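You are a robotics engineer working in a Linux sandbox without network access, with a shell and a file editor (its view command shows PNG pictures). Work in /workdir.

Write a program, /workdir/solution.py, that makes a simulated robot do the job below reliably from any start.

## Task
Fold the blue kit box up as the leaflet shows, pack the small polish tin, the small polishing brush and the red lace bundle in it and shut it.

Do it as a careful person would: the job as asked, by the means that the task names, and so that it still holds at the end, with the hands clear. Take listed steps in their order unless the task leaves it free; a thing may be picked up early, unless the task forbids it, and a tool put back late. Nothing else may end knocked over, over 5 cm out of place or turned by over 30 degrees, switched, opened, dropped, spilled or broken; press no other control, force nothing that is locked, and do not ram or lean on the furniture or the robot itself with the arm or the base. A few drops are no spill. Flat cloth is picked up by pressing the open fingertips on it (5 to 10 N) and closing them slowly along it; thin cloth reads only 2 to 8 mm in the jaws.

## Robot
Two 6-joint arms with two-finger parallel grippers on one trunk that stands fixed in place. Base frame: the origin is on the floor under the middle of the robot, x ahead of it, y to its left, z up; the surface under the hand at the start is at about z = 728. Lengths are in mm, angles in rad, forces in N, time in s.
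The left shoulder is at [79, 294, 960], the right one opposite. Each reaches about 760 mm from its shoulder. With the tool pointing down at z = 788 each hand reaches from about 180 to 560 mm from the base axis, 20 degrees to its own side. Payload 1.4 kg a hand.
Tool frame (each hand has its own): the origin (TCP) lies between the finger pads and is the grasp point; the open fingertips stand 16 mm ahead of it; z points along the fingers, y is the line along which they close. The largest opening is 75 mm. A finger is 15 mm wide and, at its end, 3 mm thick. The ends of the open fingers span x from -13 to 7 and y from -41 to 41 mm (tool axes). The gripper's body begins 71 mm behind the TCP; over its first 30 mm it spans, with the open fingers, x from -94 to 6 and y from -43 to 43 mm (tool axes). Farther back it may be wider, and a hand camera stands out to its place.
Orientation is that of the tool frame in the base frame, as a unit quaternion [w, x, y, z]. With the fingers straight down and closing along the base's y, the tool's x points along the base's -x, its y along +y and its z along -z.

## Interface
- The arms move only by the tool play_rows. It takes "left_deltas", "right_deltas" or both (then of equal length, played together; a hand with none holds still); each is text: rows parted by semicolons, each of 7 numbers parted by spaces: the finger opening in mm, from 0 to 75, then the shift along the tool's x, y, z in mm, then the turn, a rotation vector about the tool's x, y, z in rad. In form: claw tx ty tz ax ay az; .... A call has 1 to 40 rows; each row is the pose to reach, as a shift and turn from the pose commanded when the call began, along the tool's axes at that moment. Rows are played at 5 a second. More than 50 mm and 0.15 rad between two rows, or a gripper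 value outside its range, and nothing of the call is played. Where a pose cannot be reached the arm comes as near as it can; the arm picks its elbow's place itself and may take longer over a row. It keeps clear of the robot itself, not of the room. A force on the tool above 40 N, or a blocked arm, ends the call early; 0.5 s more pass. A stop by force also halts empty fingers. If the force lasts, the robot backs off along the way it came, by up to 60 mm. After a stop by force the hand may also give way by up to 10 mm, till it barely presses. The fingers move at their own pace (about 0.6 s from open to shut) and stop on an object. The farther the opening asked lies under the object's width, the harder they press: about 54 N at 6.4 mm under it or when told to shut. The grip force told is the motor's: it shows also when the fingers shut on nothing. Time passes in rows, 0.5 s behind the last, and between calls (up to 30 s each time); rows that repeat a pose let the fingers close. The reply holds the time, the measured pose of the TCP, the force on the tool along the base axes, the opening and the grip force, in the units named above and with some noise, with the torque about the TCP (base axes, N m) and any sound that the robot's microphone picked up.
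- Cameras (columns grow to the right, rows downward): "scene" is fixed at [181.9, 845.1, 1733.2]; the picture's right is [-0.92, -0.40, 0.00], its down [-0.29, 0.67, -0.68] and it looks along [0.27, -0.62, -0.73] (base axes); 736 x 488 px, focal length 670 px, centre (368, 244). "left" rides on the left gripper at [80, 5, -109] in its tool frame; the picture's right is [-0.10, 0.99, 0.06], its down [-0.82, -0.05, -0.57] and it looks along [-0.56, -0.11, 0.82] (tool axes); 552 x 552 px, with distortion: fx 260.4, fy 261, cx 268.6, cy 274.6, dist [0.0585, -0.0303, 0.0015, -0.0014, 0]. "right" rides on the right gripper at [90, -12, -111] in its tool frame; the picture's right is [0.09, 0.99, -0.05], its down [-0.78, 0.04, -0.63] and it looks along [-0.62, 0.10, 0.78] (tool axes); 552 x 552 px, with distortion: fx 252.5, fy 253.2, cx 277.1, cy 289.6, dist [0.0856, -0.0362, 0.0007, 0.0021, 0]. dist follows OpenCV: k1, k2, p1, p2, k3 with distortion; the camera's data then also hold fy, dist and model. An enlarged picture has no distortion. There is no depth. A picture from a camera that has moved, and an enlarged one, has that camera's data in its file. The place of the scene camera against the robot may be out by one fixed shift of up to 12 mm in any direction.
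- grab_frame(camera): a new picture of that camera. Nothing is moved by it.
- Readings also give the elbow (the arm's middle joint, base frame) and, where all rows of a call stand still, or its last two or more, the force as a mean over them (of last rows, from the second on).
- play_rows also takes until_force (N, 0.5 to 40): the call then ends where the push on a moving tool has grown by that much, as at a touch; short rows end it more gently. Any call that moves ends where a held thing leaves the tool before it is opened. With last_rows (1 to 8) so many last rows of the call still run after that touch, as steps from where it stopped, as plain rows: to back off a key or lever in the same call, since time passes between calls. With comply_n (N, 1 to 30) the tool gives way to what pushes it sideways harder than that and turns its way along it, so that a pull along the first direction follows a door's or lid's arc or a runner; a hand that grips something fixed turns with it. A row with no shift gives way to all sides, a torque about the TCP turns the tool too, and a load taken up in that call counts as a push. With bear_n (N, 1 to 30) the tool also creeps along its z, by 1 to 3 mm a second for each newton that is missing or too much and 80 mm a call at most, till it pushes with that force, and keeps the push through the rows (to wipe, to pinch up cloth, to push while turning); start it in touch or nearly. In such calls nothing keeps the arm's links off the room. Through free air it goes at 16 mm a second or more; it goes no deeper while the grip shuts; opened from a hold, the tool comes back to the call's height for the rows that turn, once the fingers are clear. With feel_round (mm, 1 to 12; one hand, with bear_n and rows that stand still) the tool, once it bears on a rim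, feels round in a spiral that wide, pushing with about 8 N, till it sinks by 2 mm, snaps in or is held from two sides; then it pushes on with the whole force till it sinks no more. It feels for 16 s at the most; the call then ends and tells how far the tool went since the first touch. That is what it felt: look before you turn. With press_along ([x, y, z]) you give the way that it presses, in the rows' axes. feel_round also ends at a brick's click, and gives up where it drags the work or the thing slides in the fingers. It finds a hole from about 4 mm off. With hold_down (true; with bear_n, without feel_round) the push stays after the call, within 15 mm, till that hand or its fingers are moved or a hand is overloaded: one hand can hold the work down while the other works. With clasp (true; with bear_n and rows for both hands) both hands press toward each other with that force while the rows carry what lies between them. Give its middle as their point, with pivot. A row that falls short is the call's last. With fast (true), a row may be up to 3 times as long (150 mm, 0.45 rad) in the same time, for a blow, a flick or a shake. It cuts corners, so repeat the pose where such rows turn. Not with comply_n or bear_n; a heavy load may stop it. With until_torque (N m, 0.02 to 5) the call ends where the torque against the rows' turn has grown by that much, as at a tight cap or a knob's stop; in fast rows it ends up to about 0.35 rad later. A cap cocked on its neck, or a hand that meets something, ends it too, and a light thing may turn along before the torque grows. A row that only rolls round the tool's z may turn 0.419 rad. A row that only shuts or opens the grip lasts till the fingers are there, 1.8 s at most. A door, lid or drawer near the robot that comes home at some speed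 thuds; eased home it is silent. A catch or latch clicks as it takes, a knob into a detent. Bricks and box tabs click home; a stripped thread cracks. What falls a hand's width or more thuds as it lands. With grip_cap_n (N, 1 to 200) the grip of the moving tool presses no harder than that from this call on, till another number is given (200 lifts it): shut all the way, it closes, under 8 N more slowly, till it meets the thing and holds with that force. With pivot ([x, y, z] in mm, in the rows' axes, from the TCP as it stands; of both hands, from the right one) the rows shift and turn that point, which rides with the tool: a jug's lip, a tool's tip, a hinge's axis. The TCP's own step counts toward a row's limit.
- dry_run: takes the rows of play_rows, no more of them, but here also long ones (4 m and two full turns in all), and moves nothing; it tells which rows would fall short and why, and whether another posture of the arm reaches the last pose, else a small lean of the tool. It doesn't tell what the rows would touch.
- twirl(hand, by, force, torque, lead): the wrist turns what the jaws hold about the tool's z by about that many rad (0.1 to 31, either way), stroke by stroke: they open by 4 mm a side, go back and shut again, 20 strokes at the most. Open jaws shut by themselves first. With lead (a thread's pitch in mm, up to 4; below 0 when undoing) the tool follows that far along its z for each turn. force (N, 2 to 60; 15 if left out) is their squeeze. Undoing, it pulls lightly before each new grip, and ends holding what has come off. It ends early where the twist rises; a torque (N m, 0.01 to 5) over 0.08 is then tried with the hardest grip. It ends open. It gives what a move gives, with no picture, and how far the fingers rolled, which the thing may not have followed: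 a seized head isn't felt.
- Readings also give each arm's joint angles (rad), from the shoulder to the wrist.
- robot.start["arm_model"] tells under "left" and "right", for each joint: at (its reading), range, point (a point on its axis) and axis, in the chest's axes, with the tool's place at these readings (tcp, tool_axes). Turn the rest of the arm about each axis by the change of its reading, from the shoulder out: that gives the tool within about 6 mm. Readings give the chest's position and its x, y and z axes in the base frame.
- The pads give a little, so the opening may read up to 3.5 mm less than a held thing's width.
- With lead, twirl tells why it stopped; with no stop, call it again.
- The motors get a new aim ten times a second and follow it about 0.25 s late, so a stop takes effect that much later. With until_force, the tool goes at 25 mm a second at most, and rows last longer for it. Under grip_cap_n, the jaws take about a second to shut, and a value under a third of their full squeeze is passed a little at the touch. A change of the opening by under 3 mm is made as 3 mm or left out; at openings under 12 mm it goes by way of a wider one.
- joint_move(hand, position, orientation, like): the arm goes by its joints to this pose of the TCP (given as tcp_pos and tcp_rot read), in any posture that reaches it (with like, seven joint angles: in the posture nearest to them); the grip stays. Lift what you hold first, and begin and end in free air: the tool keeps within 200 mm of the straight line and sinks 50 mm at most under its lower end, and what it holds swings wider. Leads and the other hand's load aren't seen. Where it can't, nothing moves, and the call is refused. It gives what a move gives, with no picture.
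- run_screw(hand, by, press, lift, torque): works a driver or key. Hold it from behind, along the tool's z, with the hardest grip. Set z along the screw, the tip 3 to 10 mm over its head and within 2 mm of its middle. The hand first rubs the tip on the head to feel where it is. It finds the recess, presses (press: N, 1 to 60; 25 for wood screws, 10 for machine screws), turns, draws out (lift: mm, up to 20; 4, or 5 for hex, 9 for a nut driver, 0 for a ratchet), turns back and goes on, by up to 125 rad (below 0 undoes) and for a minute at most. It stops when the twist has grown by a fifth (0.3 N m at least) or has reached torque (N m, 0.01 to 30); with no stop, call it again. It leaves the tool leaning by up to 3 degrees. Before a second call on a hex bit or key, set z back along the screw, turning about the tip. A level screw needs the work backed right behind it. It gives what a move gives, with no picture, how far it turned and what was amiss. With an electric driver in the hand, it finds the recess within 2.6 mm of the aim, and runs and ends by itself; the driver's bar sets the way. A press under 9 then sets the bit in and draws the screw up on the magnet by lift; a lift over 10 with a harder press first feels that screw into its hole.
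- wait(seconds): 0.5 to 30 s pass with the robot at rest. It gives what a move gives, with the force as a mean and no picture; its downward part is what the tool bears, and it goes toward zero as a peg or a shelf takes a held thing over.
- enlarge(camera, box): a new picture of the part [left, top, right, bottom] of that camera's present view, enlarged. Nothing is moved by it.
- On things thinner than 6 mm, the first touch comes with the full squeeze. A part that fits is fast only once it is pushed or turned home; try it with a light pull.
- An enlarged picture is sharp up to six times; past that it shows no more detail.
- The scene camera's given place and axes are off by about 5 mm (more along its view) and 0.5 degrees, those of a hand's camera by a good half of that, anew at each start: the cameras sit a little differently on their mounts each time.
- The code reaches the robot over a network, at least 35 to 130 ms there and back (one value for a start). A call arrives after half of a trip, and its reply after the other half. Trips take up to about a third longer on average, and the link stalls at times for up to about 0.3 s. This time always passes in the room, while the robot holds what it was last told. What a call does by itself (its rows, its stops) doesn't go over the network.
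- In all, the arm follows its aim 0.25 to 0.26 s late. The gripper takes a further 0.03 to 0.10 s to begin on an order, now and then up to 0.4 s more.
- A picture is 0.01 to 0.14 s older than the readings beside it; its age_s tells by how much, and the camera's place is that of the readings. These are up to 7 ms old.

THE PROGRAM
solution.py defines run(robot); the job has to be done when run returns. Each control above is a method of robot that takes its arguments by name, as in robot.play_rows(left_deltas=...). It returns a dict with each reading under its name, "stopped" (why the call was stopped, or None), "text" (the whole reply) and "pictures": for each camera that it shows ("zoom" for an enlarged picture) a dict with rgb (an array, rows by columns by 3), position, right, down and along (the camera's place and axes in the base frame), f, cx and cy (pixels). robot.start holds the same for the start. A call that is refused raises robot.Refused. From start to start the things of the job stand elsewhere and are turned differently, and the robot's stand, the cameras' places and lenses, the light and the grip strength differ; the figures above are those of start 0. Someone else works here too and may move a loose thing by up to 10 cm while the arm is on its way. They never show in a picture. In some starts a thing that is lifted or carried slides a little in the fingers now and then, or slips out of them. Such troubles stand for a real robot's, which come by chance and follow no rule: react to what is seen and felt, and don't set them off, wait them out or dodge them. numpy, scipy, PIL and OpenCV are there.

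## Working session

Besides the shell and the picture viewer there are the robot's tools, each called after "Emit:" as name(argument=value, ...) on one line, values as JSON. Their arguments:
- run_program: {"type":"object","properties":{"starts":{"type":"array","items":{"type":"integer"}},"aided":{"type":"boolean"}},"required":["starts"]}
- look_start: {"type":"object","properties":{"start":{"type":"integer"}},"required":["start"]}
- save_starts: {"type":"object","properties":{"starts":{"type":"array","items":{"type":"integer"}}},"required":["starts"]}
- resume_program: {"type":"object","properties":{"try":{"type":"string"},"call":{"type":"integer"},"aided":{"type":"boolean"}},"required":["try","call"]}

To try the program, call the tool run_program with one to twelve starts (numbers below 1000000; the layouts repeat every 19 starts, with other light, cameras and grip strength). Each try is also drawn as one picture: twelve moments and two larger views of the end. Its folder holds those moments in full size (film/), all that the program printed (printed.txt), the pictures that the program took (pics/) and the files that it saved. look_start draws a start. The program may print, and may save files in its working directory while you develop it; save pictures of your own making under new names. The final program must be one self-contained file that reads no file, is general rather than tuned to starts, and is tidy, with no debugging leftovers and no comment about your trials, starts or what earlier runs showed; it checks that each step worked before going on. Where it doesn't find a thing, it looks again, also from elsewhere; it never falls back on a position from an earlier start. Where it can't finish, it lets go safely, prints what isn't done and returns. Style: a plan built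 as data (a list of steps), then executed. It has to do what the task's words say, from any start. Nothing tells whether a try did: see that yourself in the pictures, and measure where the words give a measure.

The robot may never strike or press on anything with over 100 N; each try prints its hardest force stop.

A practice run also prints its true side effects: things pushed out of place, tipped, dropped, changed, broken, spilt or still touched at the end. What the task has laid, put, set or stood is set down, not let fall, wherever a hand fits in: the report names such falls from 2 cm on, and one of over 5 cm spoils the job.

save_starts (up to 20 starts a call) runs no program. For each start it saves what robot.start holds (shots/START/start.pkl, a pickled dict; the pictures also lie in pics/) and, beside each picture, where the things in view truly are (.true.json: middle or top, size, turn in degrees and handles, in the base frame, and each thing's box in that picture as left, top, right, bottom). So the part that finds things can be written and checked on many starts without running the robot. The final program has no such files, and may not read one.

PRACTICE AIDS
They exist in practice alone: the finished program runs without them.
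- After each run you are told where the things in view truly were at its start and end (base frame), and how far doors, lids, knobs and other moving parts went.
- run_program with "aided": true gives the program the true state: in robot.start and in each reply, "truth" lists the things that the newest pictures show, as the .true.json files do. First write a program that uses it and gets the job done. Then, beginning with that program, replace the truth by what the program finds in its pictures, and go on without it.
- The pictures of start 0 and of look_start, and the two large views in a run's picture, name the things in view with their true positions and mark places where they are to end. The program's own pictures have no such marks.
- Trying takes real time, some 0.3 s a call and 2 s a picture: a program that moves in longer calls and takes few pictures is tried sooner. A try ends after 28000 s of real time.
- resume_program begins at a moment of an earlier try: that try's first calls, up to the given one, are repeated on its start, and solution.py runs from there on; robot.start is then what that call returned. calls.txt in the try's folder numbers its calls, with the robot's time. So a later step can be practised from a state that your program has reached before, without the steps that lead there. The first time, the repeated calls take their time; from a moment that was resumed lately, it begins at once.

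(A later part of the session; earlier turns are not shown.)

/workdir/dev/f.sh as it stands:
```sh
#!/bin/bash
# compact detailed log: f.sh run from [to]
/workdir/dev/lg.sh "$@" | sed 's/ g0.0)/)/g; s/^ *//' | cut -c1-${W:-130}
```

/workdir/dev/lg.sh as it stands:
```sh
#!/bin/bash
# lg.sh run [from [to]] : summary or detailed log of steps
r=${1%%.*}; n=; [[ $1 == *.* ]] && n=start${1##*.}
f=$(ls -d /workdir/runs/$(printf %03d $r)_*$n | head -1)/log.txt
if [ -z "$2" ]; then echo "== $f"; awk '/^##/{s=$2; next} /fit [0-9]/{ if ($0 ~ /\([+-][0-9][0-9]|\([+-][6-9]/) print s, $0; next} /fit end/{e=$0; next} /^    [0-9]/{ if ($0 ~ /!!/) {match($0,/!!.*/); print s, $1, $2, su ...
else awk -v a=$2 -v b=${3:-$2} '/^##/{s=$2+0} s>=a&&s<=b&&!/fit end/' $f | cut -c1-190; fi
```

```bash
cd /workdir && cat dev/lib.py; ls runs | tail -20; ls runs/063_start4 | head -50
```

```text
"""offline: all of src/ in one namespace + helpers"""
import glob,pickle,json,time,sys
for f in sorted(glob.glob('/workdir/src/[a-y]_*.py')): exec(compile(open(f).read(),f,'exec'))
from util import sheet
np.set_printoptions(precision=1,suppress=True,linewidth=200)
STARTS=sorted(int(p.split('/')[-1]) for p in glob.glob('/workdir/shots/*'))
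def truth(n):
    out={}
    for m in [k for k in STARTS if k%19==n%19 and k!=n]+[n]:
        for f in glob.glob(f'/workdir/shots/{m}/pics/*.true.json'):
            T=json.load(open(f)); T=T if isinstance(T,list) else T.get('things',T); out.update({t['name']:t for t in T})
    return out
def start_views(n):
    s=pickle.load(open(f'/workdir/shots/{n}/start.pkl','rb')); arms={h:Arm(h,s) for h in HANDS}
    return arms,[View(s['pictures'][h],arms[h],arms[OTHER[h]]) for h in HANDS]
def draw(box,v,gain=1.0):
    im=np.clip(v.rgb*gain*(.6+.4*v.free[...,None])+(1-v.free[...,None])*[25,0,0],0,255).astype(np.uint8)
    p,o,_=box.edges(v); px=v.project(p); met=v.find_edges(px,o,2)[1]
    for q,m in zip(np.rint(px).astype(int),met): im[q[1],q[0]]=(0,255,0) if m else (255,0,0)
    return im
def start_fit(n):
    arms,views=start_views(n)
    box=match_silhouette(Box((420,0,728),0),views,300,range(0,360,6))[0]
    S={v:match_silhouette(box,[v],60,range(-12,13,3)) for v in views}
    good={v:s[0] for v,s in S.items() if s[1]>9000}
    fit=Fit(box,list(good),[300,300,8,60]+[.01]*14,{a:np.diag(ERROR_SPREAD**2) for a in arms.values()})
    fit.pull_to(good); fit.follow_edges((16,12,8,5,3,3)); return arms,views,box
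def true_in(box,n,name):
    T=truth(n); b=T['blue kit box']; t=T[name]; d=box.yaw-b['yaw']
    return box.origin+rot(Z,d)@(vec(*t['centre'])-b['centre'])*[1,1,0]+Z*t['size'][2],t['yaw']+d
NAMES={'tin':'small polish tin','brush':'small polishing brush','laces':'red lace bundle'}
def survey(n,run='051'):
    s=pickle.load(open(f'/workdir/shots/{n}/start.pkl','rb')); arms={h:Arm(h,s) for h in HANDS}; views=[]
    for h,pic,st in pickle.load(open(f'/workdir/runs/{run}_start{n}/survey.pkl','rb')):
        for k,a in arms.items(): a.joints,a.sense,a.gap=st[k]
        views.append(View(pic,arms[h],arms[OTHER[h]]))
    box=match_silhouette(Box((420,0,728),0),views,300,range(0,360,6))[0]
    S={v:match_silhouette(box,[v],60,range(-12,13,3)) for v in views}
    good={v:s[0] for v,s in S.items() if s[1]>9000}
    fit=Fit(box,list(good),[300,300,8,60]+[.01]*14,{a:np.diag(ERROR_SPREAD**2) for a in arms.values()})
    fit.pull_to(good); fit.follow_edges((16,12,8,5,3,3)); return arms,views,box
SURV=(97,100,106,113,117,129,130)
from PIL import Image
import io,zlib
def rundir(r):
    r,_,n=str(r).partition('.'); return glob.glob(f'/workdir/runs/{int(r):03d}_*'+(f'start{n}' if n else ''))[0]
def run_shots(r): return pickle.load(open(rundir(r)+'/shots.pkl','rb'))
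S0=pickle.load(open('/workdir/shots/0/start.pkl','rb'))
def run_views(r,calls,arms=None,errors=True):
    S=run_shots(r); arms=arms or {h:Arm(h,S0) for h in HANDS}; out=[]; F=sorted(glob.glob(rundir(r)+'/pics/*.png'),key=lambda f:int(f.split('/')[-1].split('_')[0]))
    for n in calls:
        h,pic,st,T,seen,k,box=S[n]
        for g,a in arms.items():
            a.joints,a.sense,a.gap,e=st[g]
            if errors: a.error=e
        f=[f for f in F if f.endswith(h+'.png') and np.abs(vec(*json.load(open(f[:-4]+'.json'))['position'])-pic['position']).max()<.051]
        f=min(f,key=lambda f:abs(int(f.split('/')[-1].split('_')[0])-n))
        v=View(dict(pic,rgb=np.array(Image.open(f).convert('RGB'))),arms[h],arms[OTHER[h]]); v.T,v.seen,v.box,v.n,v.file=T,seen,box and Box(*box),n,f; out.append(v)
    return arms,out
def step_calls(r,k): return [n for n,s in run_shots(r).items() if s[5]==k]
class U(pickle.Unpickler):
    def persistent_load(s,k): return None if k=='robot' else globals()[k]
def ck(r,k): return U(io.BytesIO(zlib.decompress(open(glob.glob(f'{rundir(r)}/ck{k}_*.pkl')[0],'rb').read()))).load()
from scipy.spatial import ConvexHull
def finger_room(g,angles,zmin=10):
    """box-frame goal (right hand) -> least distance of raised card rims to the fingers"""
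    b=Box((0,0,0),0,{**dict.fromkeys(CREASES,0),**angles}); P=np.concatenate([PANELS[n].rim@R.T+s for n,(R,s) in b.frames().items()]); P=(P[P[:,2]>zmin]-g.tip)@g.axes
    f=[(5,-1,1),(5,4,1),(-6,-1,1),(-6,4,1),(9,-2,-30),(8,14,-40),(6,-4,-80),(6,26,-80),(-60,-2,-68),(-60,24,-68)]
    return min((P@E[:,:3].T+E[:,3]).max(1).min() for s in (1,-1) for E in [ConvexHull([(x,s*(g.gap/2+y),z) for x,y,z in f]).equations])
054_start12
054_start9
055_start12
056_start12
057_start9
058_start12
059_start12
060_start12
061_start12
062_start16
062_start18
062_start3
062_start5
063_start0
063_start16
063_start18
063_start2
063_start3
063_start4
064_start2
calls.txt
ck10_224.pkl
ck11_238.pkl
ck12_251.pkl
ck13_267.pkl
ck14_283.pkl
ck15_297.pkl
ck16_340.pkl
ck17_353.pkl
ck18_367.pkl
ck19_387.pkl
ck1_18.pkl
ck20_407.pkl
ck21_424.pkl
ck22_439.pkl
ck23_454.pkl
ck24_469.pkl
ck25_640.pkl
ck2_18.pkl
ck3_26.pkl
ck4_34.pkl
ck5_97.pkl
ck6_118.pkl
ck7_155.pkl
ck8_192.pkl
ck9_208.pkl
film
film.png
log.txt
looks.pkl
pics
printed.txt
shots.pkl
solution.py
```

```bash
cd /workdir && W=150 dev/f.sh 63.4 24 | head -62; echo; W=150 dev/f.sh 63.2 24 | tail -42
```

```text
## 24 shut the lid t=1051 cpu 92
470 travel  l(79,-67,59 lag 0,4,4 g28.0) r(121,207,84 lag 0,0,-2 g40.0)
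471 lower_lid  l(77,-66,42 lag 2,2,0 g28.0)
472 lower_lid  l(77,-65,42 lag 2,2,0 g8.8) iw=93 box393,12,-88.9
473 lower_lid  r(46,207,86 lag 0,0,-5 g40.0) l(79,-65,39 lag 0,2,2 F 0,0,-8 g8.8)
474 lower_lid  r(-4,105,151 lag 1,5,4 F 0,-1,0 g40.0) bw=73 l=10
475 lower_lid  r(-13,55,159 lag 1,5,1 F 0,-2,0 g40.0) bw=87
476 lower_lid  r(-12,24,153 lag 0,2,0 F 0,-2,-1 g40.0) l(79,-64,40 lag 0,1,1 F 0,2,-8 g8.8) bw=91 l=22 lbe=90
477 lower_lid  r(-12,23,153 lag 1,4,0 F 0,-2,-1 g40.0) l(79,-64,40 lag 0,1,1 F 0,2,-8 g8.8)
478 lower_lid  r(-9,5,140 lag -2,-1,2 F 0,-1,-1 g40.0) l(79,-64,40 lag 0,1,1 F 0,1,-8 g8.8) l=34
479 lower_lid  r(-9,4,141 lag -1,0,1 F 0,-1,-1 g40.0) l(79,-64,40 lag 0,1,1 F 0,1,-8 g8.8)
480 lower_lid  r(-9,-12,127 lag -1,-1,1 F 0,-1,-2 g40.0) l(79,-65,39 lag 0,2,2 F 0,1,-8 g8.8) l=46
481 lower_lid  r(-9,-14,127 lag -1,-1,1 F 0,-1,-2 g40.0) l(79,-65,40 lag 0,1,2 F 0,1,-8 g8.8)
482 lower_lid  r(-8,-28,112 lag 0,0,1 F 0,-1,-2 g40.0) l(79,-64,40 lag 0,1,1 F 0,1,-8 g8.8) l=58
483 lower_lid  r(-8,-27,112 lag 0,0,0 F 0,-1,-2 g40.0) l(79,-64,40 lag 0,1,1 F 0,1,-8 g8.8)
484 lower_lid  r(-8,-33,102 lag 1,-3,-3 F 0,0,-2 g40.0) l(78,-66,40 lag 1,2,2 F 0,0,-8 g8.8) l=62
485 lower_lid  r(-8,-33,101 lag 2,-4,-2 F 0,0,-2 g40.0) l(78,-65,40 lag 1,2,2 F 0,0,-8 g8.8)
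486 shut_lid  r(-6,-39,95 lag 2,-1,-6 F 0,0,-2 g40.0) l(78,-65,40 lag 1,2,2 F 0,0,-8 g8.8) l=67
487 shut_lid  r(-6,-45,91 lag 4,4,-6 F 0,0,-3 g40.0) l(78,-65,40 lag 1,2,2 F 0,0,-8 g8.8) f=70
488 shut_lid  r(-6,-44,91 lag 4,4,-6 F 0,0,-4 g40.0) l(78,-66,40 lag 1,2,2 F 0,0,-8 g8.8)
489 shut_lid  l(77,-67,42 lag 2,3,0 g19.6) l=69 box394,10,-90.6
490 shut_lid  l(1,82,20 lag 1,2,0 g69.6) l=72
491 shut_lid  l(5,79,12 lag -3,0,0 F 0,0,-8 g69.6)
492 shut_lid  r(4,-39,80 lag -8,5,6 F 0,2,-2 g40.0) l(5,79,12 lag -3,0,0 F 0,-2,-8 g69.6) l=73 f=73 box399,8,-90.0
493 shut_lid  r(5,-39,79 lag -9,4,7 F -1,3,-3 g40.0) l(4,78,12 lag -2,1,0 F -1,-3,-8 g69.6) f=75
494 shut_lid  r(8,-36,76 lag -11,5,8 F -1,5,-4 g40.4) l(4,76,12 lag -2,3,0 F -1,-5,-8 g69.6) f=78 box400,7,-88.9
495 shut_lid  r(8,-36,76 lag -12,4,9 F -1,6,-6 g40.4) l(4,76,12 lag -2,3,0 F -1,-6,-8 g69.6)
496 shut_lid  r(8,-36,77 lag -13,5,7 F -1,9,-6 g40.4) l(4,75,12 lag -2,4,0 F -1,-9,-8 g69.6)
497 shut_lid  r(9,-35,77 lag -14,3,6 F -1,11,-6 g40.8) l(4,74,12 lag -2,5,0 F -1,-11,-8 g69.6)
498 shut_lid  r(8,-35,77 lag -13,2,2 F -1,12,-6 g40.8) l(4,73,11 lag -2,6,1 F -1,-12,-8 g69.6)
499 shut_lid  r(7,-36,76 lag -13,2,2 F -1,12,-6 g40.8) l(4,73,11 lag -2,6,1 F -1,-12,-8 g69.6) f=80
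500 shut_lid  r(2,-38,73 lag -8,3,0 F -1,12,-6 g40.8) l(4,73,11 lag -2,6,1 F -1,-12,-8 g69.6)
501 shut_lid  r(2,-39,73 lag -8,3,0 F -1,12,-6 g40.8) l(4,73,11 lag -2,6,1 F -1,-12,-8 g69.6)
502 shut_lid  r(1,-40,71 lag -7,3,-3 F -1,12,-6 g40.8) l(4,73,11 lag -2,6,1 F -1,-12,-8 g69.6)
503 shut_lid  r(1,-39,71 lag -7,3,-3 F -1,12,-6 g40.8) l(4,73,11 lag -2,6,1 F -1,-12,-8 g69.6)
504 shut_lid  r(-3,-36,81 lag -2,-2,4 F 0,0,-2 g40.8) l(4,79,12 lag -2,0,0 F 0,0,-8 g69.6) l=76 f=63
505 shut_lid  r(-6,-36,69 lag 0,-5,-1 F 0,0,-2 g40.8) l(4,79,12 lag -2,0,0 F 0,0,-8 g69.6) l=83 f=51
506 shut_lid  r(-6,-36,70 lag 1,-4,-2 F 0,0,-2 g40.8) l(5,80,12 lag -3,-1,0 F 0,0,-8 g69.6)
507 shut_lid  r(-9,-32,67 lag 3,-8,-6 F 0,0,-2 g40.8) l(5,80,12 lag -3,-1,0 F 0,0,-8 g69.6) f=45
508 shut_lid  r(-9,-32,67 lag 3,-8,-5 F 0,0,-2 g40.8) l(5,80,12 lag -3,-1,0 F 0,0,-8 g69.6)
509 shut_lid  r(-10,-31,65 lag 4,-8,-8 F 0,0,-2 g40.8) l(5,80,12 lag -3,-1,0 F 0,0,-8 g69.6) l=84 f=42 lw=99
510 shut_lid  r(-11,-30,65 lag 5,-9,-8 F 0,0,-2 g40.8) l(5,80,12 lag -3,-1,0 F 0,0,-8 g69.6)
512 ease_off  r(-8,-32,78 lag 2,-7,-6 g40.8) l=77 f=50
513 shut_lid  l(26,95,101 lag 2,-1,1 g69.6)
514 travel  l(139,100,151 lag 1,0,-1) r(140,99,150 lag 0,1,0) bw=52 l=50 rbe=89 lbe=88 box410,6,-90.0
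517 travel  l(135,-15,115 lag 0,0,0) r(135,-15,116 lag 0,0,-1)
fit 519 [410.   6. 728.] -90.0 err [-7.7 -3.8 -0.3] -0.5 fw=89 wt=86 iw=93(+3) bw=52(+52) l=50(+26) f=50(+39) rs=90(+5) rfe=90 rbe=89(+3) rw=99(+4) ls
shut the lid: the back wall stands at 104 degrees
520 let_go  l(142,-32,115 lag 0,0,0) r(127,-27,115 lag 0,0,0)
521 let_go  l(142,-32,115 lag 0,0,0) r(127,-27,115 lag 0,0,0)
522 let_go  l(140,-30,152 lag 1,-1,-2) r(128,-27,151 lag 0,0,0)
525 travel  l(80,-66,59 lag -1,3,5 g28.0) r(69,-61,82 lag -1,2,2 g40.0)
526 lower_lid  l(78,-65,41 lag 1,1,0 g28.0)
527 lower_lid  l(77,-64,41 lag 2,1,1 g8.8) box408,6,-89.4
528 lower_lid  r(-7,-60,84 lag -1,1,1 g40.0) l(79,-63,39 lag 0,0,2 F 0,0,-8 g8.8)
529 lower_lid  r(-3,108,153 lag 0,3,2 F 0,-1,0 g40.0) bw=25 l=28
530 lower_lid  r(-15,51,159 lag 3,10,2 F 0,-2,0 g40.0) bw=28 l=35 f=57
531 lower_lid  r(-12,15,149 lag 0,11,4 F 0,-2,-1 g40.0) l(79,-63,39 lag 0,0,2 F 0,2,-8 g8.8) l=38
532 lower_lid  r(-11,17,149 lag 0,10,5 F 0,-1,0 g40.0) l(79,-63,39 lag 0,0,2 F 0,1,-8 g8.8)
533 lower_lid  r(-8,2,136 lag -3,2,5 F 0,0,-1 g40.0) l(79,-63,39 lag 0,0,2 F 0,0,-8 g8.8)
534 lower_lid  r(-9,2,137 lag -2,2,4 F 0,0,-1 g40.0) l(79,-63,39 lag 0,0,2 F 0,0,-8 g8.8)
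535 lower_lid  r(-10,-15,125 lag -1,2,2 F 0,0,-1 g40.0) l(79,-63,39 lag 0,0,2 F 0,0,-8 g8.8)

588 lower_lid  r(-13,57,159 lag 1,4,2 F 0,-2,0 g40.0) bw=90 l=6
589 lower_lid  r(-11,27,153 lag -1,-1,0 F 0,-2,-1 g40.0) l(79,-64,43 lag 0,1,-1 F 0,2,-8 g8.6) l=21
590 lower_lid  r(-13,28,153 lag 0,1,0 F 0,-2,-1 g40.0) l(78,-65,43 lag 1,1,-1 F 0,2,-8 g8.6)
591 lower_lid  r(-10,4,140 lag -1,2,2 F 0,-1,-2 g40.0) l(79,-65,42 lag 0,1,-1 F 0,1,-8 g8.6) l=35
592 lower_lid  r(-10,4,140 lag -2,2,2 F -1,-1,-2 g40.0) l(79,-65,42 lag 0,1,-1 F -1,1,-8 g8.6)
593 lower_lid  r(-10,-11,128 lag 0,-1,0 F -1,-1,-2 g40.0) l(78,-65,42 lag 1,2,-1 F -1,1,-8 g8.6) l=45
594 lower_lid  r(-11,-11,128 lag 1,-2,0 F -1,-1,-2 g40.0) l(78,-66,42 lag 1,2,-1 F -1,1,-8 g8.6)
595 lower_lid  r(-9,-25,113 lag 0,-2,-1 F 0,-1,-2 g40.0) l(78,-66,42 lag 1,2,-1 F 0,1,-8 g8.6) l=55
596 lower_lid  r(-8,-26,112 lag -1,-1,0 F 0,-1,-2 g40.0) l(78,-65,42 lag 1,2,-1 F 0,1,-8 g8.6)
597 lower_lid  r(-7,-36,99 lag 0,1,0 F 0,-1,-2 g40.0) l(78,-65,42 lag 1,2,-1 F 0,1,-8 g8.6) l=65
598 lower_lid  r(-6,-37,98 lag 0,1,1 F 0,-1,-2 g40.0) l(78,-66,42 lag 1,3,0 F 0,1,-8 g8.6)
599 shut_lid  r(-3,-39,90 lag -1,-3,-1 F 0,0,-2 g40.0) l(78,-65,42 lag 1,2,-1 F 0,0,-8 g8.6)
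600 shut_lid  r(-2,-44,84 lag 0,2,1 F 0,0,-2 g40.0) l(78,-65,42 lag 1,2,-1 F 0,0,-8 g8.6) l=70
601 shut_lid  r(-2,-44,85 lag 0,2,1 F 0,0,-2 g40.0) l(77,-66,42 lag 2,3,-1 F 0,0,-8 g8.6)
602 shut_lid  l(76,-67,44 lag 3,4,-2 g19.5) l=72 box393,11,-91.7
603 shut_lid  l(1,83,21 lag 1,1,-1 g69.8) bw=88
604 shut_lid  l(6,76,10 lag -4,3,2 F 0,0,-8 g69.4)
605 shut_lid  r(3,-37,79 lag -6,3,7 F 0,2,-2 g40.0) l(6,76,10 lag -3,3,2 F 0,-2,-8 g69.4) f=75 box395,11,-90.0
606 shut_lid  r(2,-37,79 lag -5,3,7 F -1,2,-2 g40.0) l(5,76,10 lag -3,3,2 F -1,-2,-8 g69.4)
607 shut_lid  r(3,-31,78 lag -6,2,6 F -1,4,-2 g40.3) l(5,74,10 lag -3,5,2 F -1,-4,-8 g69.4) f=96
608 shut_lid  r(3,-30,79 lag -6,-1,5 F -1,4,-2 g40.3) l(5,74,10 lag -3,5,2 F -1,-4,-8 g69.4)
609 shut_lid  r(3,-26,81 lag -7,-3,3 F -1,6,-2 g40.3) l(4,73,10 lag -2,6,2 F -1,-6,-8 g69.4) f=109
610 shut_lid  r(3,-27,80 lag -7,-3,4 F -1,6,-3 g40.3) l(4,73,10 lag -2,6,2 F -1,-6,-8 g69.4)
611 shut_lid  r(3,-30,71 lag -7,-1,7 F -1,6,-3 g40.3) l(5,73,10 lag -3,6,2 F -1,-6,-8 g69.4) l=77
612 shut_lid  r(3,-29,71 lag -7,-1,7 F -1,5,-2 g40.3) l(4,73,10 lag -2,6,2 F -1,-5,-8 g69.4)
613 shut_lid  r(2,-32,69 lag -6,-1,4 F -1,5,-2 g40.3) l(5,74,10 lag -3,5,2 F -1,-5,-8 g69.4) l=78 f=106
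614 shut_lid  r(2,-31,67 lag -7,-1,6 F -1,5,-2 g40.3) l(4,73,10 lag -2,6,2 F -1,-5,-8 g69.4)
615 shut_lid  r(2,-32,61 lag -6,-1,7 F -1,5,-2 g40.3) l(4,73,10 lag -2,6,2 F -1,-5,-8 g69.4) l=82
616 shut_lid  r(1,-32,62 lag -6,-2,6 F -1,4,-1 g40.3) l(5,74,10 lag -3,5,2 F -1,-4,-8 g69.4)
617 shut_lid  r(-2,-31,72 lag -2,0,5 F 0,0,-2 g40.0) l(6,77,10 lag -4,2,2 F 0,0,-8 g69.4) f=93
618 shut_lid  r(-5,-30,66 lag -1,-3,2 F 0,0,-2 g40.0) l(6,77,10 lag -4,2,2 F 0,0,-8 g69.4) l=87 f=91
619 shut_lid  r(-5,-31,66 lag -1,-2,2 F 0,0,-1 g40.0) l(6,77,10 lag -4,2,2 F 0,0,-8 g69.4)
620 shut_lid  r(-5,-30,63 lag 0,-2,-2 F 0,0,-1 g40.0) l(6,77,10 lag -4,2,2 F 0,0,-8 g69.4) l=89
621 shut_lid  r(-5,-32,62 lag 0,-1,0 F 0,0,-1 g40.0) l(6,77,10 lag -4,2,2 F 0,0,-8 g69.4) f=89
622 shut_lid  r(-4,-33,56 lag -1,0,1 F 0,0,-1 g40.0) l(6,77,10 lag -4,2,2 F 0,0,-8 g69.4) l=94 f=86
623 shut_lid  r(-4,-32,56 lag -1,-1,1 F 0,0,-1 g40.0) l(6,77,10 lag -3,2,2 F 0,0,-8 g69.4)
625 ease_off  r(-6,-29,74 lag 1,-4,-2 g40.0)
626 shut_lid  l(24,96,99 lag 3,-2,3 g69.8)
627 travel  l(139,100,150 lag 1,0,0) r(138,98,151 lag 2,2,-1)
630 travel  l(136,-15,114 lag -1,0,1) r(134,-15,114 lag 1,0,1)
fit 632 [395.  10. 734.] -90.0 err [-6.2 -0.1  1.2] 0.2 fw=89 wt=88(-3) iw=91(+4) bw=87 l=94 f=86 rs=89 rfe=90(-4) rbe=90 rw=93(+5) ls=90 lfe=90 lbe=8
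The box is folded, packed and shut.
```

```bash
cd /workdir && W=150 dev/f.sh 63.2 1 3 | head -60; cat dev/t13.py | head -30; cat dev/t14.py
```

```text
## 1 set the lace bundle out of the way t=23 cpu 13
19 travel  r(-302,-41,73 lag 2,0,-3 g74.9) l(411,-260,194 lag -3,0,0)
find lace bundle 1 (array([460., 145.]), 62) ([469.0, 147.0, 743.0], 63.0) [-9. -2.]
21 move_thin  r(-298,-45,11 lag 1,2,-5 g55.0)
22 move_thin  r(-297,-46,10 lag 1,3,-4 g25.9)
23 travel  r(197,-22,13 lag -4,5,4 g25.9)
24 set_down  r(195,-20,11 lag -3,3,-5 g25.9)
25 set_down  r(195,-20,2 lag -2,3,3 g41.9)
26 set_down  r(195,-14,68 lag -2,-3,-2 g41.9)
## 2 set the polishing brush out of the way t=57 cpu 14
## 3 set the polish tin out of the way t=57 cpu 14
27 travel  r(-203,156,76 lag 0,-1,-4 g74.9) l(411,-260,194 lag -3,0,0)
find polish tin 1 (array([607., -15.]), 0) ([619.0, -14.0, 744.0], 15.0) [-12.  -1.]
29 move_thin  r(-203,155,12 lag 2,-1,-4 g74.9)
30 move_thin  r(-203,155,12 lag 3,-2,-5)
set the polish tin out of the way: the polish tin is not between the fingers
31 let_go  l(413,-260,194 lag -2,0,0) r(-211,162,25 lag 7,-6,-13)
32 let_go  l(413,-260,194 lag -2,0,0) r(-211,162,25 lag 7,-6,-13)
33 let_go  l(412,-261,231 lag -1,1,-2) r(-187,146,80 lag -1,-1,4)
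36 travel  r(-199,153,73 lag -2,0,-1 g74.9) l(407,-258,192 lag 1,-2,3)
find polish tin 1 (array([627., -29.]), 6) ([641.0, -28.0, 744.0], 18.0) [-14.  -1.]
38 move_thin  r(-185,167,-3 lag -10,10,10 g74.9) !!rJ3+0.17
39 move_thin  r(-170,178,-10 lag -25,-1,17) !!rJ3+0.17
set the polish tin out of the way: the polish tin is not between the fingers
40 let_go  l(407,-257,190 lag 1,-1,2) r(-169,181,-8 lag -2,-3,-2) !!rJ3+0.17
41 let_go  l(407,-257,190 lag 1,-1,2) r(-169,181,-8 lag -2,-3,-2) !!rJ3+0.06
42 let_go  l(406,-258,228 lag 1,0,-1) r(-157,171,85 lag 0,-2,0)
45 travel  r(-195,176,74 lag -1,0,-2 g74.9) l(407,-258,193 lag 1,-1,1)
find polish tin 1 (array([647., -37.]), 4) ([657.0, -38.0, 744.0], 34.0) [-10.   1.]
47 move_thin  r(-191,187,-4 lag -4,10,11 g74.6) !!rJ3+0.17
48 move_thin  r(-188,181,-6 lag -7,17,13 g49.3) !!rJ3+0.17
49 travel  r(172,200,11 lag -5,4,6 g49.3)
50 set_down  r(172,201,2 lag -6,3,4 g49.3)
51 set_down  r(171,200,1 lag -5,3,4 g65.3)
52 set_down  r(170,204,61 lag -4,-1,5 g65.3)
"""t13.py run call... : pictures of the look that ended at that call, with the fit drawn"""
exec(open('/workdir/dev/lib.py').read())
r=sys.argv[1]; S=run_shots(r); looks=pickle.load(open(rundir(r)+'/looks.pkl','rb')); ims=[]
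for n in map(int,sys.argv[2:]):
    calls=[c for c in S if c<=n][-4:]; arms,views=run_views(r,calls); b=measure_box(views[0].box,views,looks[max(k for k in looks if k<n)]); ims.append(np.hstack([draw(b,v)[40:470] for v in views[:2]])); ims.append(np.hstack([draw(b,v)[40:470] for v in views[2:]]))
    print(support(b,views),{k:int(v) for k,v in b.angles.items()})
Image.fromarray(np.vstack(ims)).save('/workdir/pics/s.png')
"""t14.py run lookStartCall panel : zoomed views of a panel with fit (green/red) and true angle (yellow)"""
exec(open('/workdir/dev/lib.py').read())
TNAME=lambda c:'blue kit box '+c.replace('wing','lid wing').replace('flap','lid flap')
r=sys.argv[1]; S=run_shots(r); looks=pickle.load(open(rundir(r)+'/looks.pkl','rb')); n=int(sys.argv[2]); name=sys.argv[3]
calls=[c for c in S if c>n][:4]; arms,views=run_views(r,calls); b=measure_box(views[0].box,views,looks[n]); ims=[]
t=Box(b.origin,b.yaw,{c:views[0].T.get(TNAME(c),{}).get('now',b.angles[c]) for c in CREASES})
print(b.angles[name],t.angles[name])
for v in views:
    R,s=b.frames()[name]; c=v.project((PANELS[name].corners@R.T+s).mean(0)); h=70; k=4; o=np.rint(c-h)
    im=cv2.resize(cv2.getRectSubPix(np.uint8(np.clip(v.rgb*(.6+.4*v.free[...,None])*1.3,0,255)),(2*h,2*h),tuple(o+h-.5)),None,fx=k,fy=k,interpolation=cv2.INTER_CUBIC)
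    for bb,cols in (t,((255,128,0),(255,255,0))),(b,((255,0,0),(0,255,0))):
        p,out,_=bb.edges(v,[name]); px=v.project(p); met=v.find_edges(px,out,2)[1]; print(len(met),met.sum(),end=' | ')
        for q,m in zip(px,met): cv2.circle(im,tuple(np.rint((q-o+.5)*k).astype(int)),2,cols[int(m)],-1)
    print(); ims.append(im)
Image.fromarray(np.vstack([np.hstack(ims[:2]),np.hstack(ims[2:])])).resize((900,900)).save('/workdir/pics/s.png')
```

```bash
cd /workdir && W=130 dev/f.sh 63.0 4 | head -70
```

```text
## 4 bring the flat box in front of the robot t=70 cpu 15
35 travel  l(104,-11,170 lag 1,2,0) r(129,-164,170 lag -1,0,-1)
38 travel  l(2,2,13 lag -2,-2,2) r(220,-370,201 lag -1,1,-2)
39 stroke  l(-10,-53,4 lag -2,-3,-4 F -1,-5,-10) box457,18,-56.8
40 stroke  l(-8,-53,13 lag -5,-2,7)
41 travel  l(108,-9,168 lag -2,0,1) r(126,-164,169 lag 1,0,0)
44 travel  l(143,169,13 lag -2,0,2) r(1,52,11 lag -1,2,4)
45 hold_down  r(1,49,2 lag -1,5,1 F 0,0,-8)
46 turn_blan  l(144,168,0 lag -3,0,-8 F 0,0,-2)
47 stroke  l(62,232,4 lag -23,-1,-4 F -1,0,-2) box468,33,-76.7
48 stroke  l(52,236,4 lag -28,-5,-4 F -1,0,-2) box468,34,-77.9 !!lJ3+0.15
49 stroke  l(52,236,4 lag -41,-10,-4 F -1,0,-2) !!lJ3+0.15
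50 stroke  l(52,235,4 lag -54,-14,-4 F -1,0,-2) !!lJ3+0.15
51 stroke  l(56,232,9 lag -17,-1,10) !!lJ3+0.15
52 ease_off  r(1,53,17 lag -1,1,1) box466,35,-79.0
53 travel  l(114,38,169 lag 0,-2,1) r(116,-121,168 lag 1,-1,1)
56 travel  l(2,0,12 lag -2,0,3) r(332,-237,200 lag -2,2,-1)
57 stroke  l(-30,-68,5 lag -2,-2,-5 F -2,-5,-10) box416,0,-77.9
58 stroke  l(-30,-67,16 lag -3,-3,4)
59 travel  l(106,-20,169 lag -1,-1,1) r(168,-79,170 lag 1,0,-1)
62 travel  l(143,165,12 lag -3,3,3) r(4,52,10 lag -4,2,5)
63 hold_down  r(4,52,-2 lag -4,2,5 F 0,0,-8)
64 turn_blan  l(142,166,0 lag -2,3,-8 F 0,0,-2)
65 stroke  l(117,197,3 lag -18,9,-3 F -1,1,-2) box421,4,-82.5
66 stroke  l(103,210,5 lag -17,2,-6 F -1,1,-2) box424,6,-85.4
67 stroke  l(104,209,4 lag -21,-2,-5 F -1,1,-2)
68 stroke  l(103,210,4 lag -24,-7,-5 F -1,1,-2)
69 stroke  l(103,206,13 lag -4,0,6)
70 ease_off  r(2,54,14 lag -2,0,4)
71 travel  l(131,39,169 lag -2,-1,0) r(143,-27,168 lag 1,0,1)
74 travel  l(139,171,19 lag 1,-2,-4) r(2,51,11 lag -2,3,4)
75 hold_down  r(4,51,-1 lag -4,3,4 F 0,0,-8)
76 turn_blan  l(142,164,2 lag -2,4,-10 F 0,0,-2)
77 stroke  l(130,176,4 lag -10,14,-2 F -1,1,-2)
78 stroke  l(127,180,4 lag -16,22,-2 F -1,1,-2) !!lJ3+0.15
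79 stroke  l(128,179,3 lag -23,32,-1 F -1,1,-2) !!lJ3+0.15
80 stroke  l(126,180,4 lag -29,42,-2 F -1,1,-2) !!lJ3+0.15
81 stroke  l(119,191,25 lag 1,-2,-3) !!lJ3+0.15
82 ease_off  r(1,56,16 lag -1,-2,2)
83 travel  l(127,10,169 lag -1,1,0) r(154,-16,167 lag -2,1,2)
86 travel  l(138,171,18 lag 2,-2,-3) r(3,52,11 lag -3,2,4)
87 hold_down  r(4,53,-1 lag -4,1,4 F 0,0,-8)
88 turn_blan  l(140,166,3 lag 0,2,-11 F 0,0,-2)
89 stroke  l(127,180,4 lag -7,9,-1 F -1,1,-2) box424,7,-86.6
90 stroke  l(124,185,4 lag -10,14,-1 F -1,1,-2) !!lJ3+0.15
91 stroke  l(124,185,4 lag -13,18,-1 F -1,1,-2) !!lJ3+0.15
92 stroke  l(123,185,4 lag -16,22,-1 F -1,1,-2) !!lJ3+0.15
93 stroke  l(121,189,19 lag 0,0,4) !!lJ3+0.15
94 ease_off  r(2,55,14 lag -2,-1,4)
95 travel  l(127,11,169 lag -1,0,0) r(153,-15,168 lag -1,1,1)
98 travel  l(141,168,12 lag 0,1,3) r(3,52,12 lag -3,2,3)
99 hold_down  r(4,51,-2 lag -4,3,5 F 0,0,-8)
100 turn_blan  l(142,165,2 lag -2,3,-10 F 0,0,-2)
101 stroke  l(128,186,4 lag -7,2,-2 F -1,1,-2)
102 stroke  l(125,191,6 lag -11,0,-4 F -1,1,-2)
103 stroke  l(124,190,6 lag -14,-2,-3 F -1,1,-2)
104 stroke  l(123,188,19 lag -2,0,3)
105 ease_off  r(1,55,16 lag -1,-1,2)
106 travel  l(126,10,169 lag 0,-1,0) r(153,-15,170 lag 0,1,0)
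109 travel  l(138,171,17 lag 2,-2,-2) r(3,52,11 lag -3,2,4)
110 hold_down  r(4,53,-2 lag -4,1,5 F 0,0,-8)
111 turn_blan  l(141,166,4 lag 0,3,-12 F 0,0,-2)
112 stroke  l(131,173,4 lag -9,15,0 F -1,1,-2)
113 stroke  l(124,187,4 lag -10,14,-1 F -1,1,-2) !!lJ3+0.15
114 stroke  l(123,187,17 lag -1,1,7)
115 ease_off  r(0,57,18 lag 0,-3,0)
116 travel  l(127,9,169 lag -1,-1,0) r(153,-13,168 lag 0,0,1)
119 travel  l(142,167,11 lag -1,2,4) r(3,53,11 lag -3,1,4)
120 hold_down  r(4,52,-2 lag -4,2,5 F 0,0,-8)
121 turn_blan  l(141,166,1 lag -1,2,-9 F 0,0,-2)
```

```bash
cd /workdir && W=130 dev/f.sh 63.3 0 4 | head -64; cat dev/t16.py
```

```text
## 0 look over the table t=0 cpu 0
1 travel  box260,155,-74.3
4 travel 
7 travel 
10 travel 
13 travel 
16 travel 
find lace bundle 12 (array([555., 411.]), 4) ([550.0, 427.0, 731.0], -175.0) [  5. -16.]
find polishing brush 12 (array([ 294., -187.]), 116) ([301.0, -183.0, 733.0], -64.0) [-7. -4.]
find polish tin 12 (array([298., 351.]), 8) ([292.0, 358.0, 732.0], -107.0) [ 6. -7.]
stations [array([336., -30.]), array([406., -30.]), array([336., -30.])] [291.1 -17.7]
## 1 set the lace bundle out of the way t=23 cpu 13
## 2 set the polishing brush out of the way t=23 cpu 13
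19 travel  r(336,-51,67 lag -1,4,3 g75.0) l(169,83,201 lag -3,-1,-1)
find polishing brush 1 (array([ 294., -196.]), 110) ([301.0, -183.0, 733.0], -64.0) [ -7. -13.]
21 move_thin  r(344,-51,3 lag 0,2,2 g57.9)
22 move_thin  r(344,-51,3 lag 0,2,2 g29.1)
23 travel  r(507,152,13 lag -2,3,4 g29.1)
24 set_down  r(508,154,5 lag -3,1,0 g29.1)
25 set_down  r(508,154,4 lag -3,0,1 g45.3)
26 set_down  r(507,155,64 lag -2,0,1 g45.3)
## 3 set the polish tin out of the way t=55 cpu 14
## 4 bring the flat box in front of the robot t=55 cpu 14
27 travel  l(-27,66,169 lag 1,0,1) r(300,-1,170 lag -2,1,0)
30 travel  l(2,-2,10 lag -2,2,5) r(478,-71,205 lag -4,-2,-6) !!body-12
31 stroke  l(-162,32,0 lag 12,-9,0 F -5,1,-10) box327,28,-67.0 !!body-13
32 stroke  l(-161,33,0 lag 24,-19,0 F -5,1,-10)
33 stroke  l(-161,32,0 lag 35,-27,0 F -5,1,-10)
34 stroke  l(-157,25,1 lag 42,-29,-1 F -5,1,-10) box321,29,-67.6
35 stroke  l(-153,27,20 lag 3,-4,0)
36 travel  l(-23,69,169 lag -2,-2,0) r(295,1,168 lag 2,0,2)
39 travel  r(0,-3,12 lag 0,3,3) l(295,96,199 lag -1,0,0)
>> right hand out of reach, approached as far as the arm can: row 13 (row 13: the arm would meet the robot's body; short by 11.0 m
40 stroke  r(20,-49,-2 lag 0,0,0) box291,2,-66.5 !!body-24
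bring the flat box in front of the robot: a move was cut short (right hand out of reach, approached as far as the arm can: row 13 
41 let_go  l(294,96,200 lag 0,0,0) r(20,-50,-1 lag 0,1,-1)
42 let_go  l(294,96,200 lag 0,0,0) r(20,-51,-1 lag 0,1,-1) box290,0,-66.5
43 let_go  l(295,95,236 lag -1,1,-1) r(40,-81,72 lag -16,30,17) box287,-2,-66.5
46 travel  l(103,56,167 lag 2,0,3) r(156,-43,169 lag 0,-1,0)
49 travel  r(1,-3,14 lag -1,3,1) l(308,143,200 lag 0,1,-1)
>> right hand out of reach, approached as far as the arm can: row 10 (row 10: the arm would meet the robot's body; short by 8.0 mm
50 stroke  r(1,-6,-1 lag 0,0,0) !!body-24
bring the flat box in front of the robot: a move was cut short (right hand out of reach, approached as far as the arm can: row 10 
>> right hand out of reach, approached as far as the arm can: row 1 (row 1: the arm would meet the robot's body; short by 6.0 mm a
51 let_go  l(308,142,201 lag 0,1,-1) r(1,-6,-1 lag 0,0,0)
52 let_go  l(308,142,201 lag 0,1,-1) r(2,-8,-1 lag -1,2,0) box286,-4,-66.5
53 let_go  l(307,142,237 lag 0,1,-1) r(19,-34,75 lag -12,26,14) box284,-6,-66.5
56 travel  l(118,99,168 lag 2,2,2) r(138,-2,173 lag 1,-2,-3)
59 travel  r(2,-5,13 lag -2,5,2) l(313,149,199 lag -4,-2,0)
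>> right hand out of reach, approached as far as the arm can: row 10 (row 10: the arm would meet the robot's body; short by 13.0 m
60 stroke  r(2,-7,-1 lag 0,0,0) !!body-24
bring the flat box in front of the robot: a move was cut short (right hand out of reach, approached as far as the arm can: row 10 
>> right hand out of reach, approached as far as the arm can: row 1 (row 1: the arm would meet the robot's body; short by 6.0 mm a
61 let_go  l(314,150,199 lag 0,0,0) r(2,-6,-1 lag 0,0,0) !!body1
>> right hand out of reach, approached as far as the arm can: row 1 (row 1: the arm would meet the robot's body; short by 5.0 mm a
62 let_go  l(314,150,199 lag -1,0,0) r(2,-6,0 lag 0,0,0) !!body1
63 let_go  l(314,150,236 lag -1,0,-2) r(16,-32,77 lag -8,22,12) box282,-8,-66.5 !!body3
Not done: bring the flat box in front of the robot; gauge the hands against the box; fold the right side up; fold the left side up
## end t=130 calls 65
"""t16.py run... : table map + plan picture from the survey of these runs -> pics/s.png"""
exec(open('/workdir/dev/lib.py').read())
ims=[]
for r in sys.argv[1:]:
    job=ck(r,1); arms,views=run_views(r,step_calls(r,0),job.arms,False); T=job.table=TableMap(views,job.box,job.places); choose_stations(job); choose_turning_point(job)
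    P=T.grid.at(job.box.origin[2]+4); W=[sample(v.free,v.project(P))*((v.camera()[0][2]-P[...,2])/np.linalg.norm(v.camera()[0]-P,axis=-1))**12 for v in views]
    im=np.uint8(np.clip(sum(w[...,None]*sample(v.rgb,v.project(P)) for w,v in zip(W,views))/(sum(W)[...,None]+1e-12),0,255)); c=lambda p:np.rint(T.grid.cells(p)).astype(np.int32)
    im[(T.room>0)&(T.room<4)]=(255,0,0); im[(T.inland>0)&(T.inland<4)]=(0,255,0)
    way=way_through(job.box,job.turning_point,job.stations['sides'])
    needed=T.away_from([b.spread(BLANK_ZONE) for b in way]); im[(needed>0)&(needed<4)]=(255,255,0)
    cv2.polylines(im,[c(job.stations['sides'].spread(BLANK_ZONE))],True,(255,255,255))
    print(r,[s.origin[:2] for s in job.stations.values()],'via',job.turning_point,'short',T.short(T.room,np.concatenate([b.spread(BLANK_ZONE) for b in way]),15))
    for t,p in job.places.items(): cv2.polylines(im,[c(p.outline(t))],True,(0,255,255))
    ims.append(im.transpose(1,0,2)[::-1,::-1].copy())
ims+=[ims[0]*0]*(len(ims)%2)
Image.fromarray(np.vstack([np.hstack(ims[i:i+2]) for i in range(0,len(ims),2)])).save('/workdir/pics/s.png')
```

```bash
cd /workdir/dev && python3 t16.py 63.3 63.0 63.16 63.18 63.4 63.2
```

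```text
63.3 [array([336., -26.]), array([406., -26.]), array([336., -26.])] via [291.1 -39.7] short 12.5
63.0 [array([404.,  10.]), array([406.,  10.]), array([388.,  10.])] via [494.3  48.4] short 0.0
63.16 [array([356.,  14.]), array([406.,  14.]), array([356.,  14.])] via [387.7  47.2] short 7.0077505
63.18 [array([404.,  10.]), array([406.,  10.]), array([388.,  10.])] via [389.9  53.4] short 0.0
63.4 [array([388.,  10.]), array([406.,  10.]), array([388.,  10.])] via [425.8  -4.6] short 12.5
63.2 [array([404.,  10.]), array([406.,  10.]), array([388.,  10.])] via [450.7 -77.1] short 0.0
```

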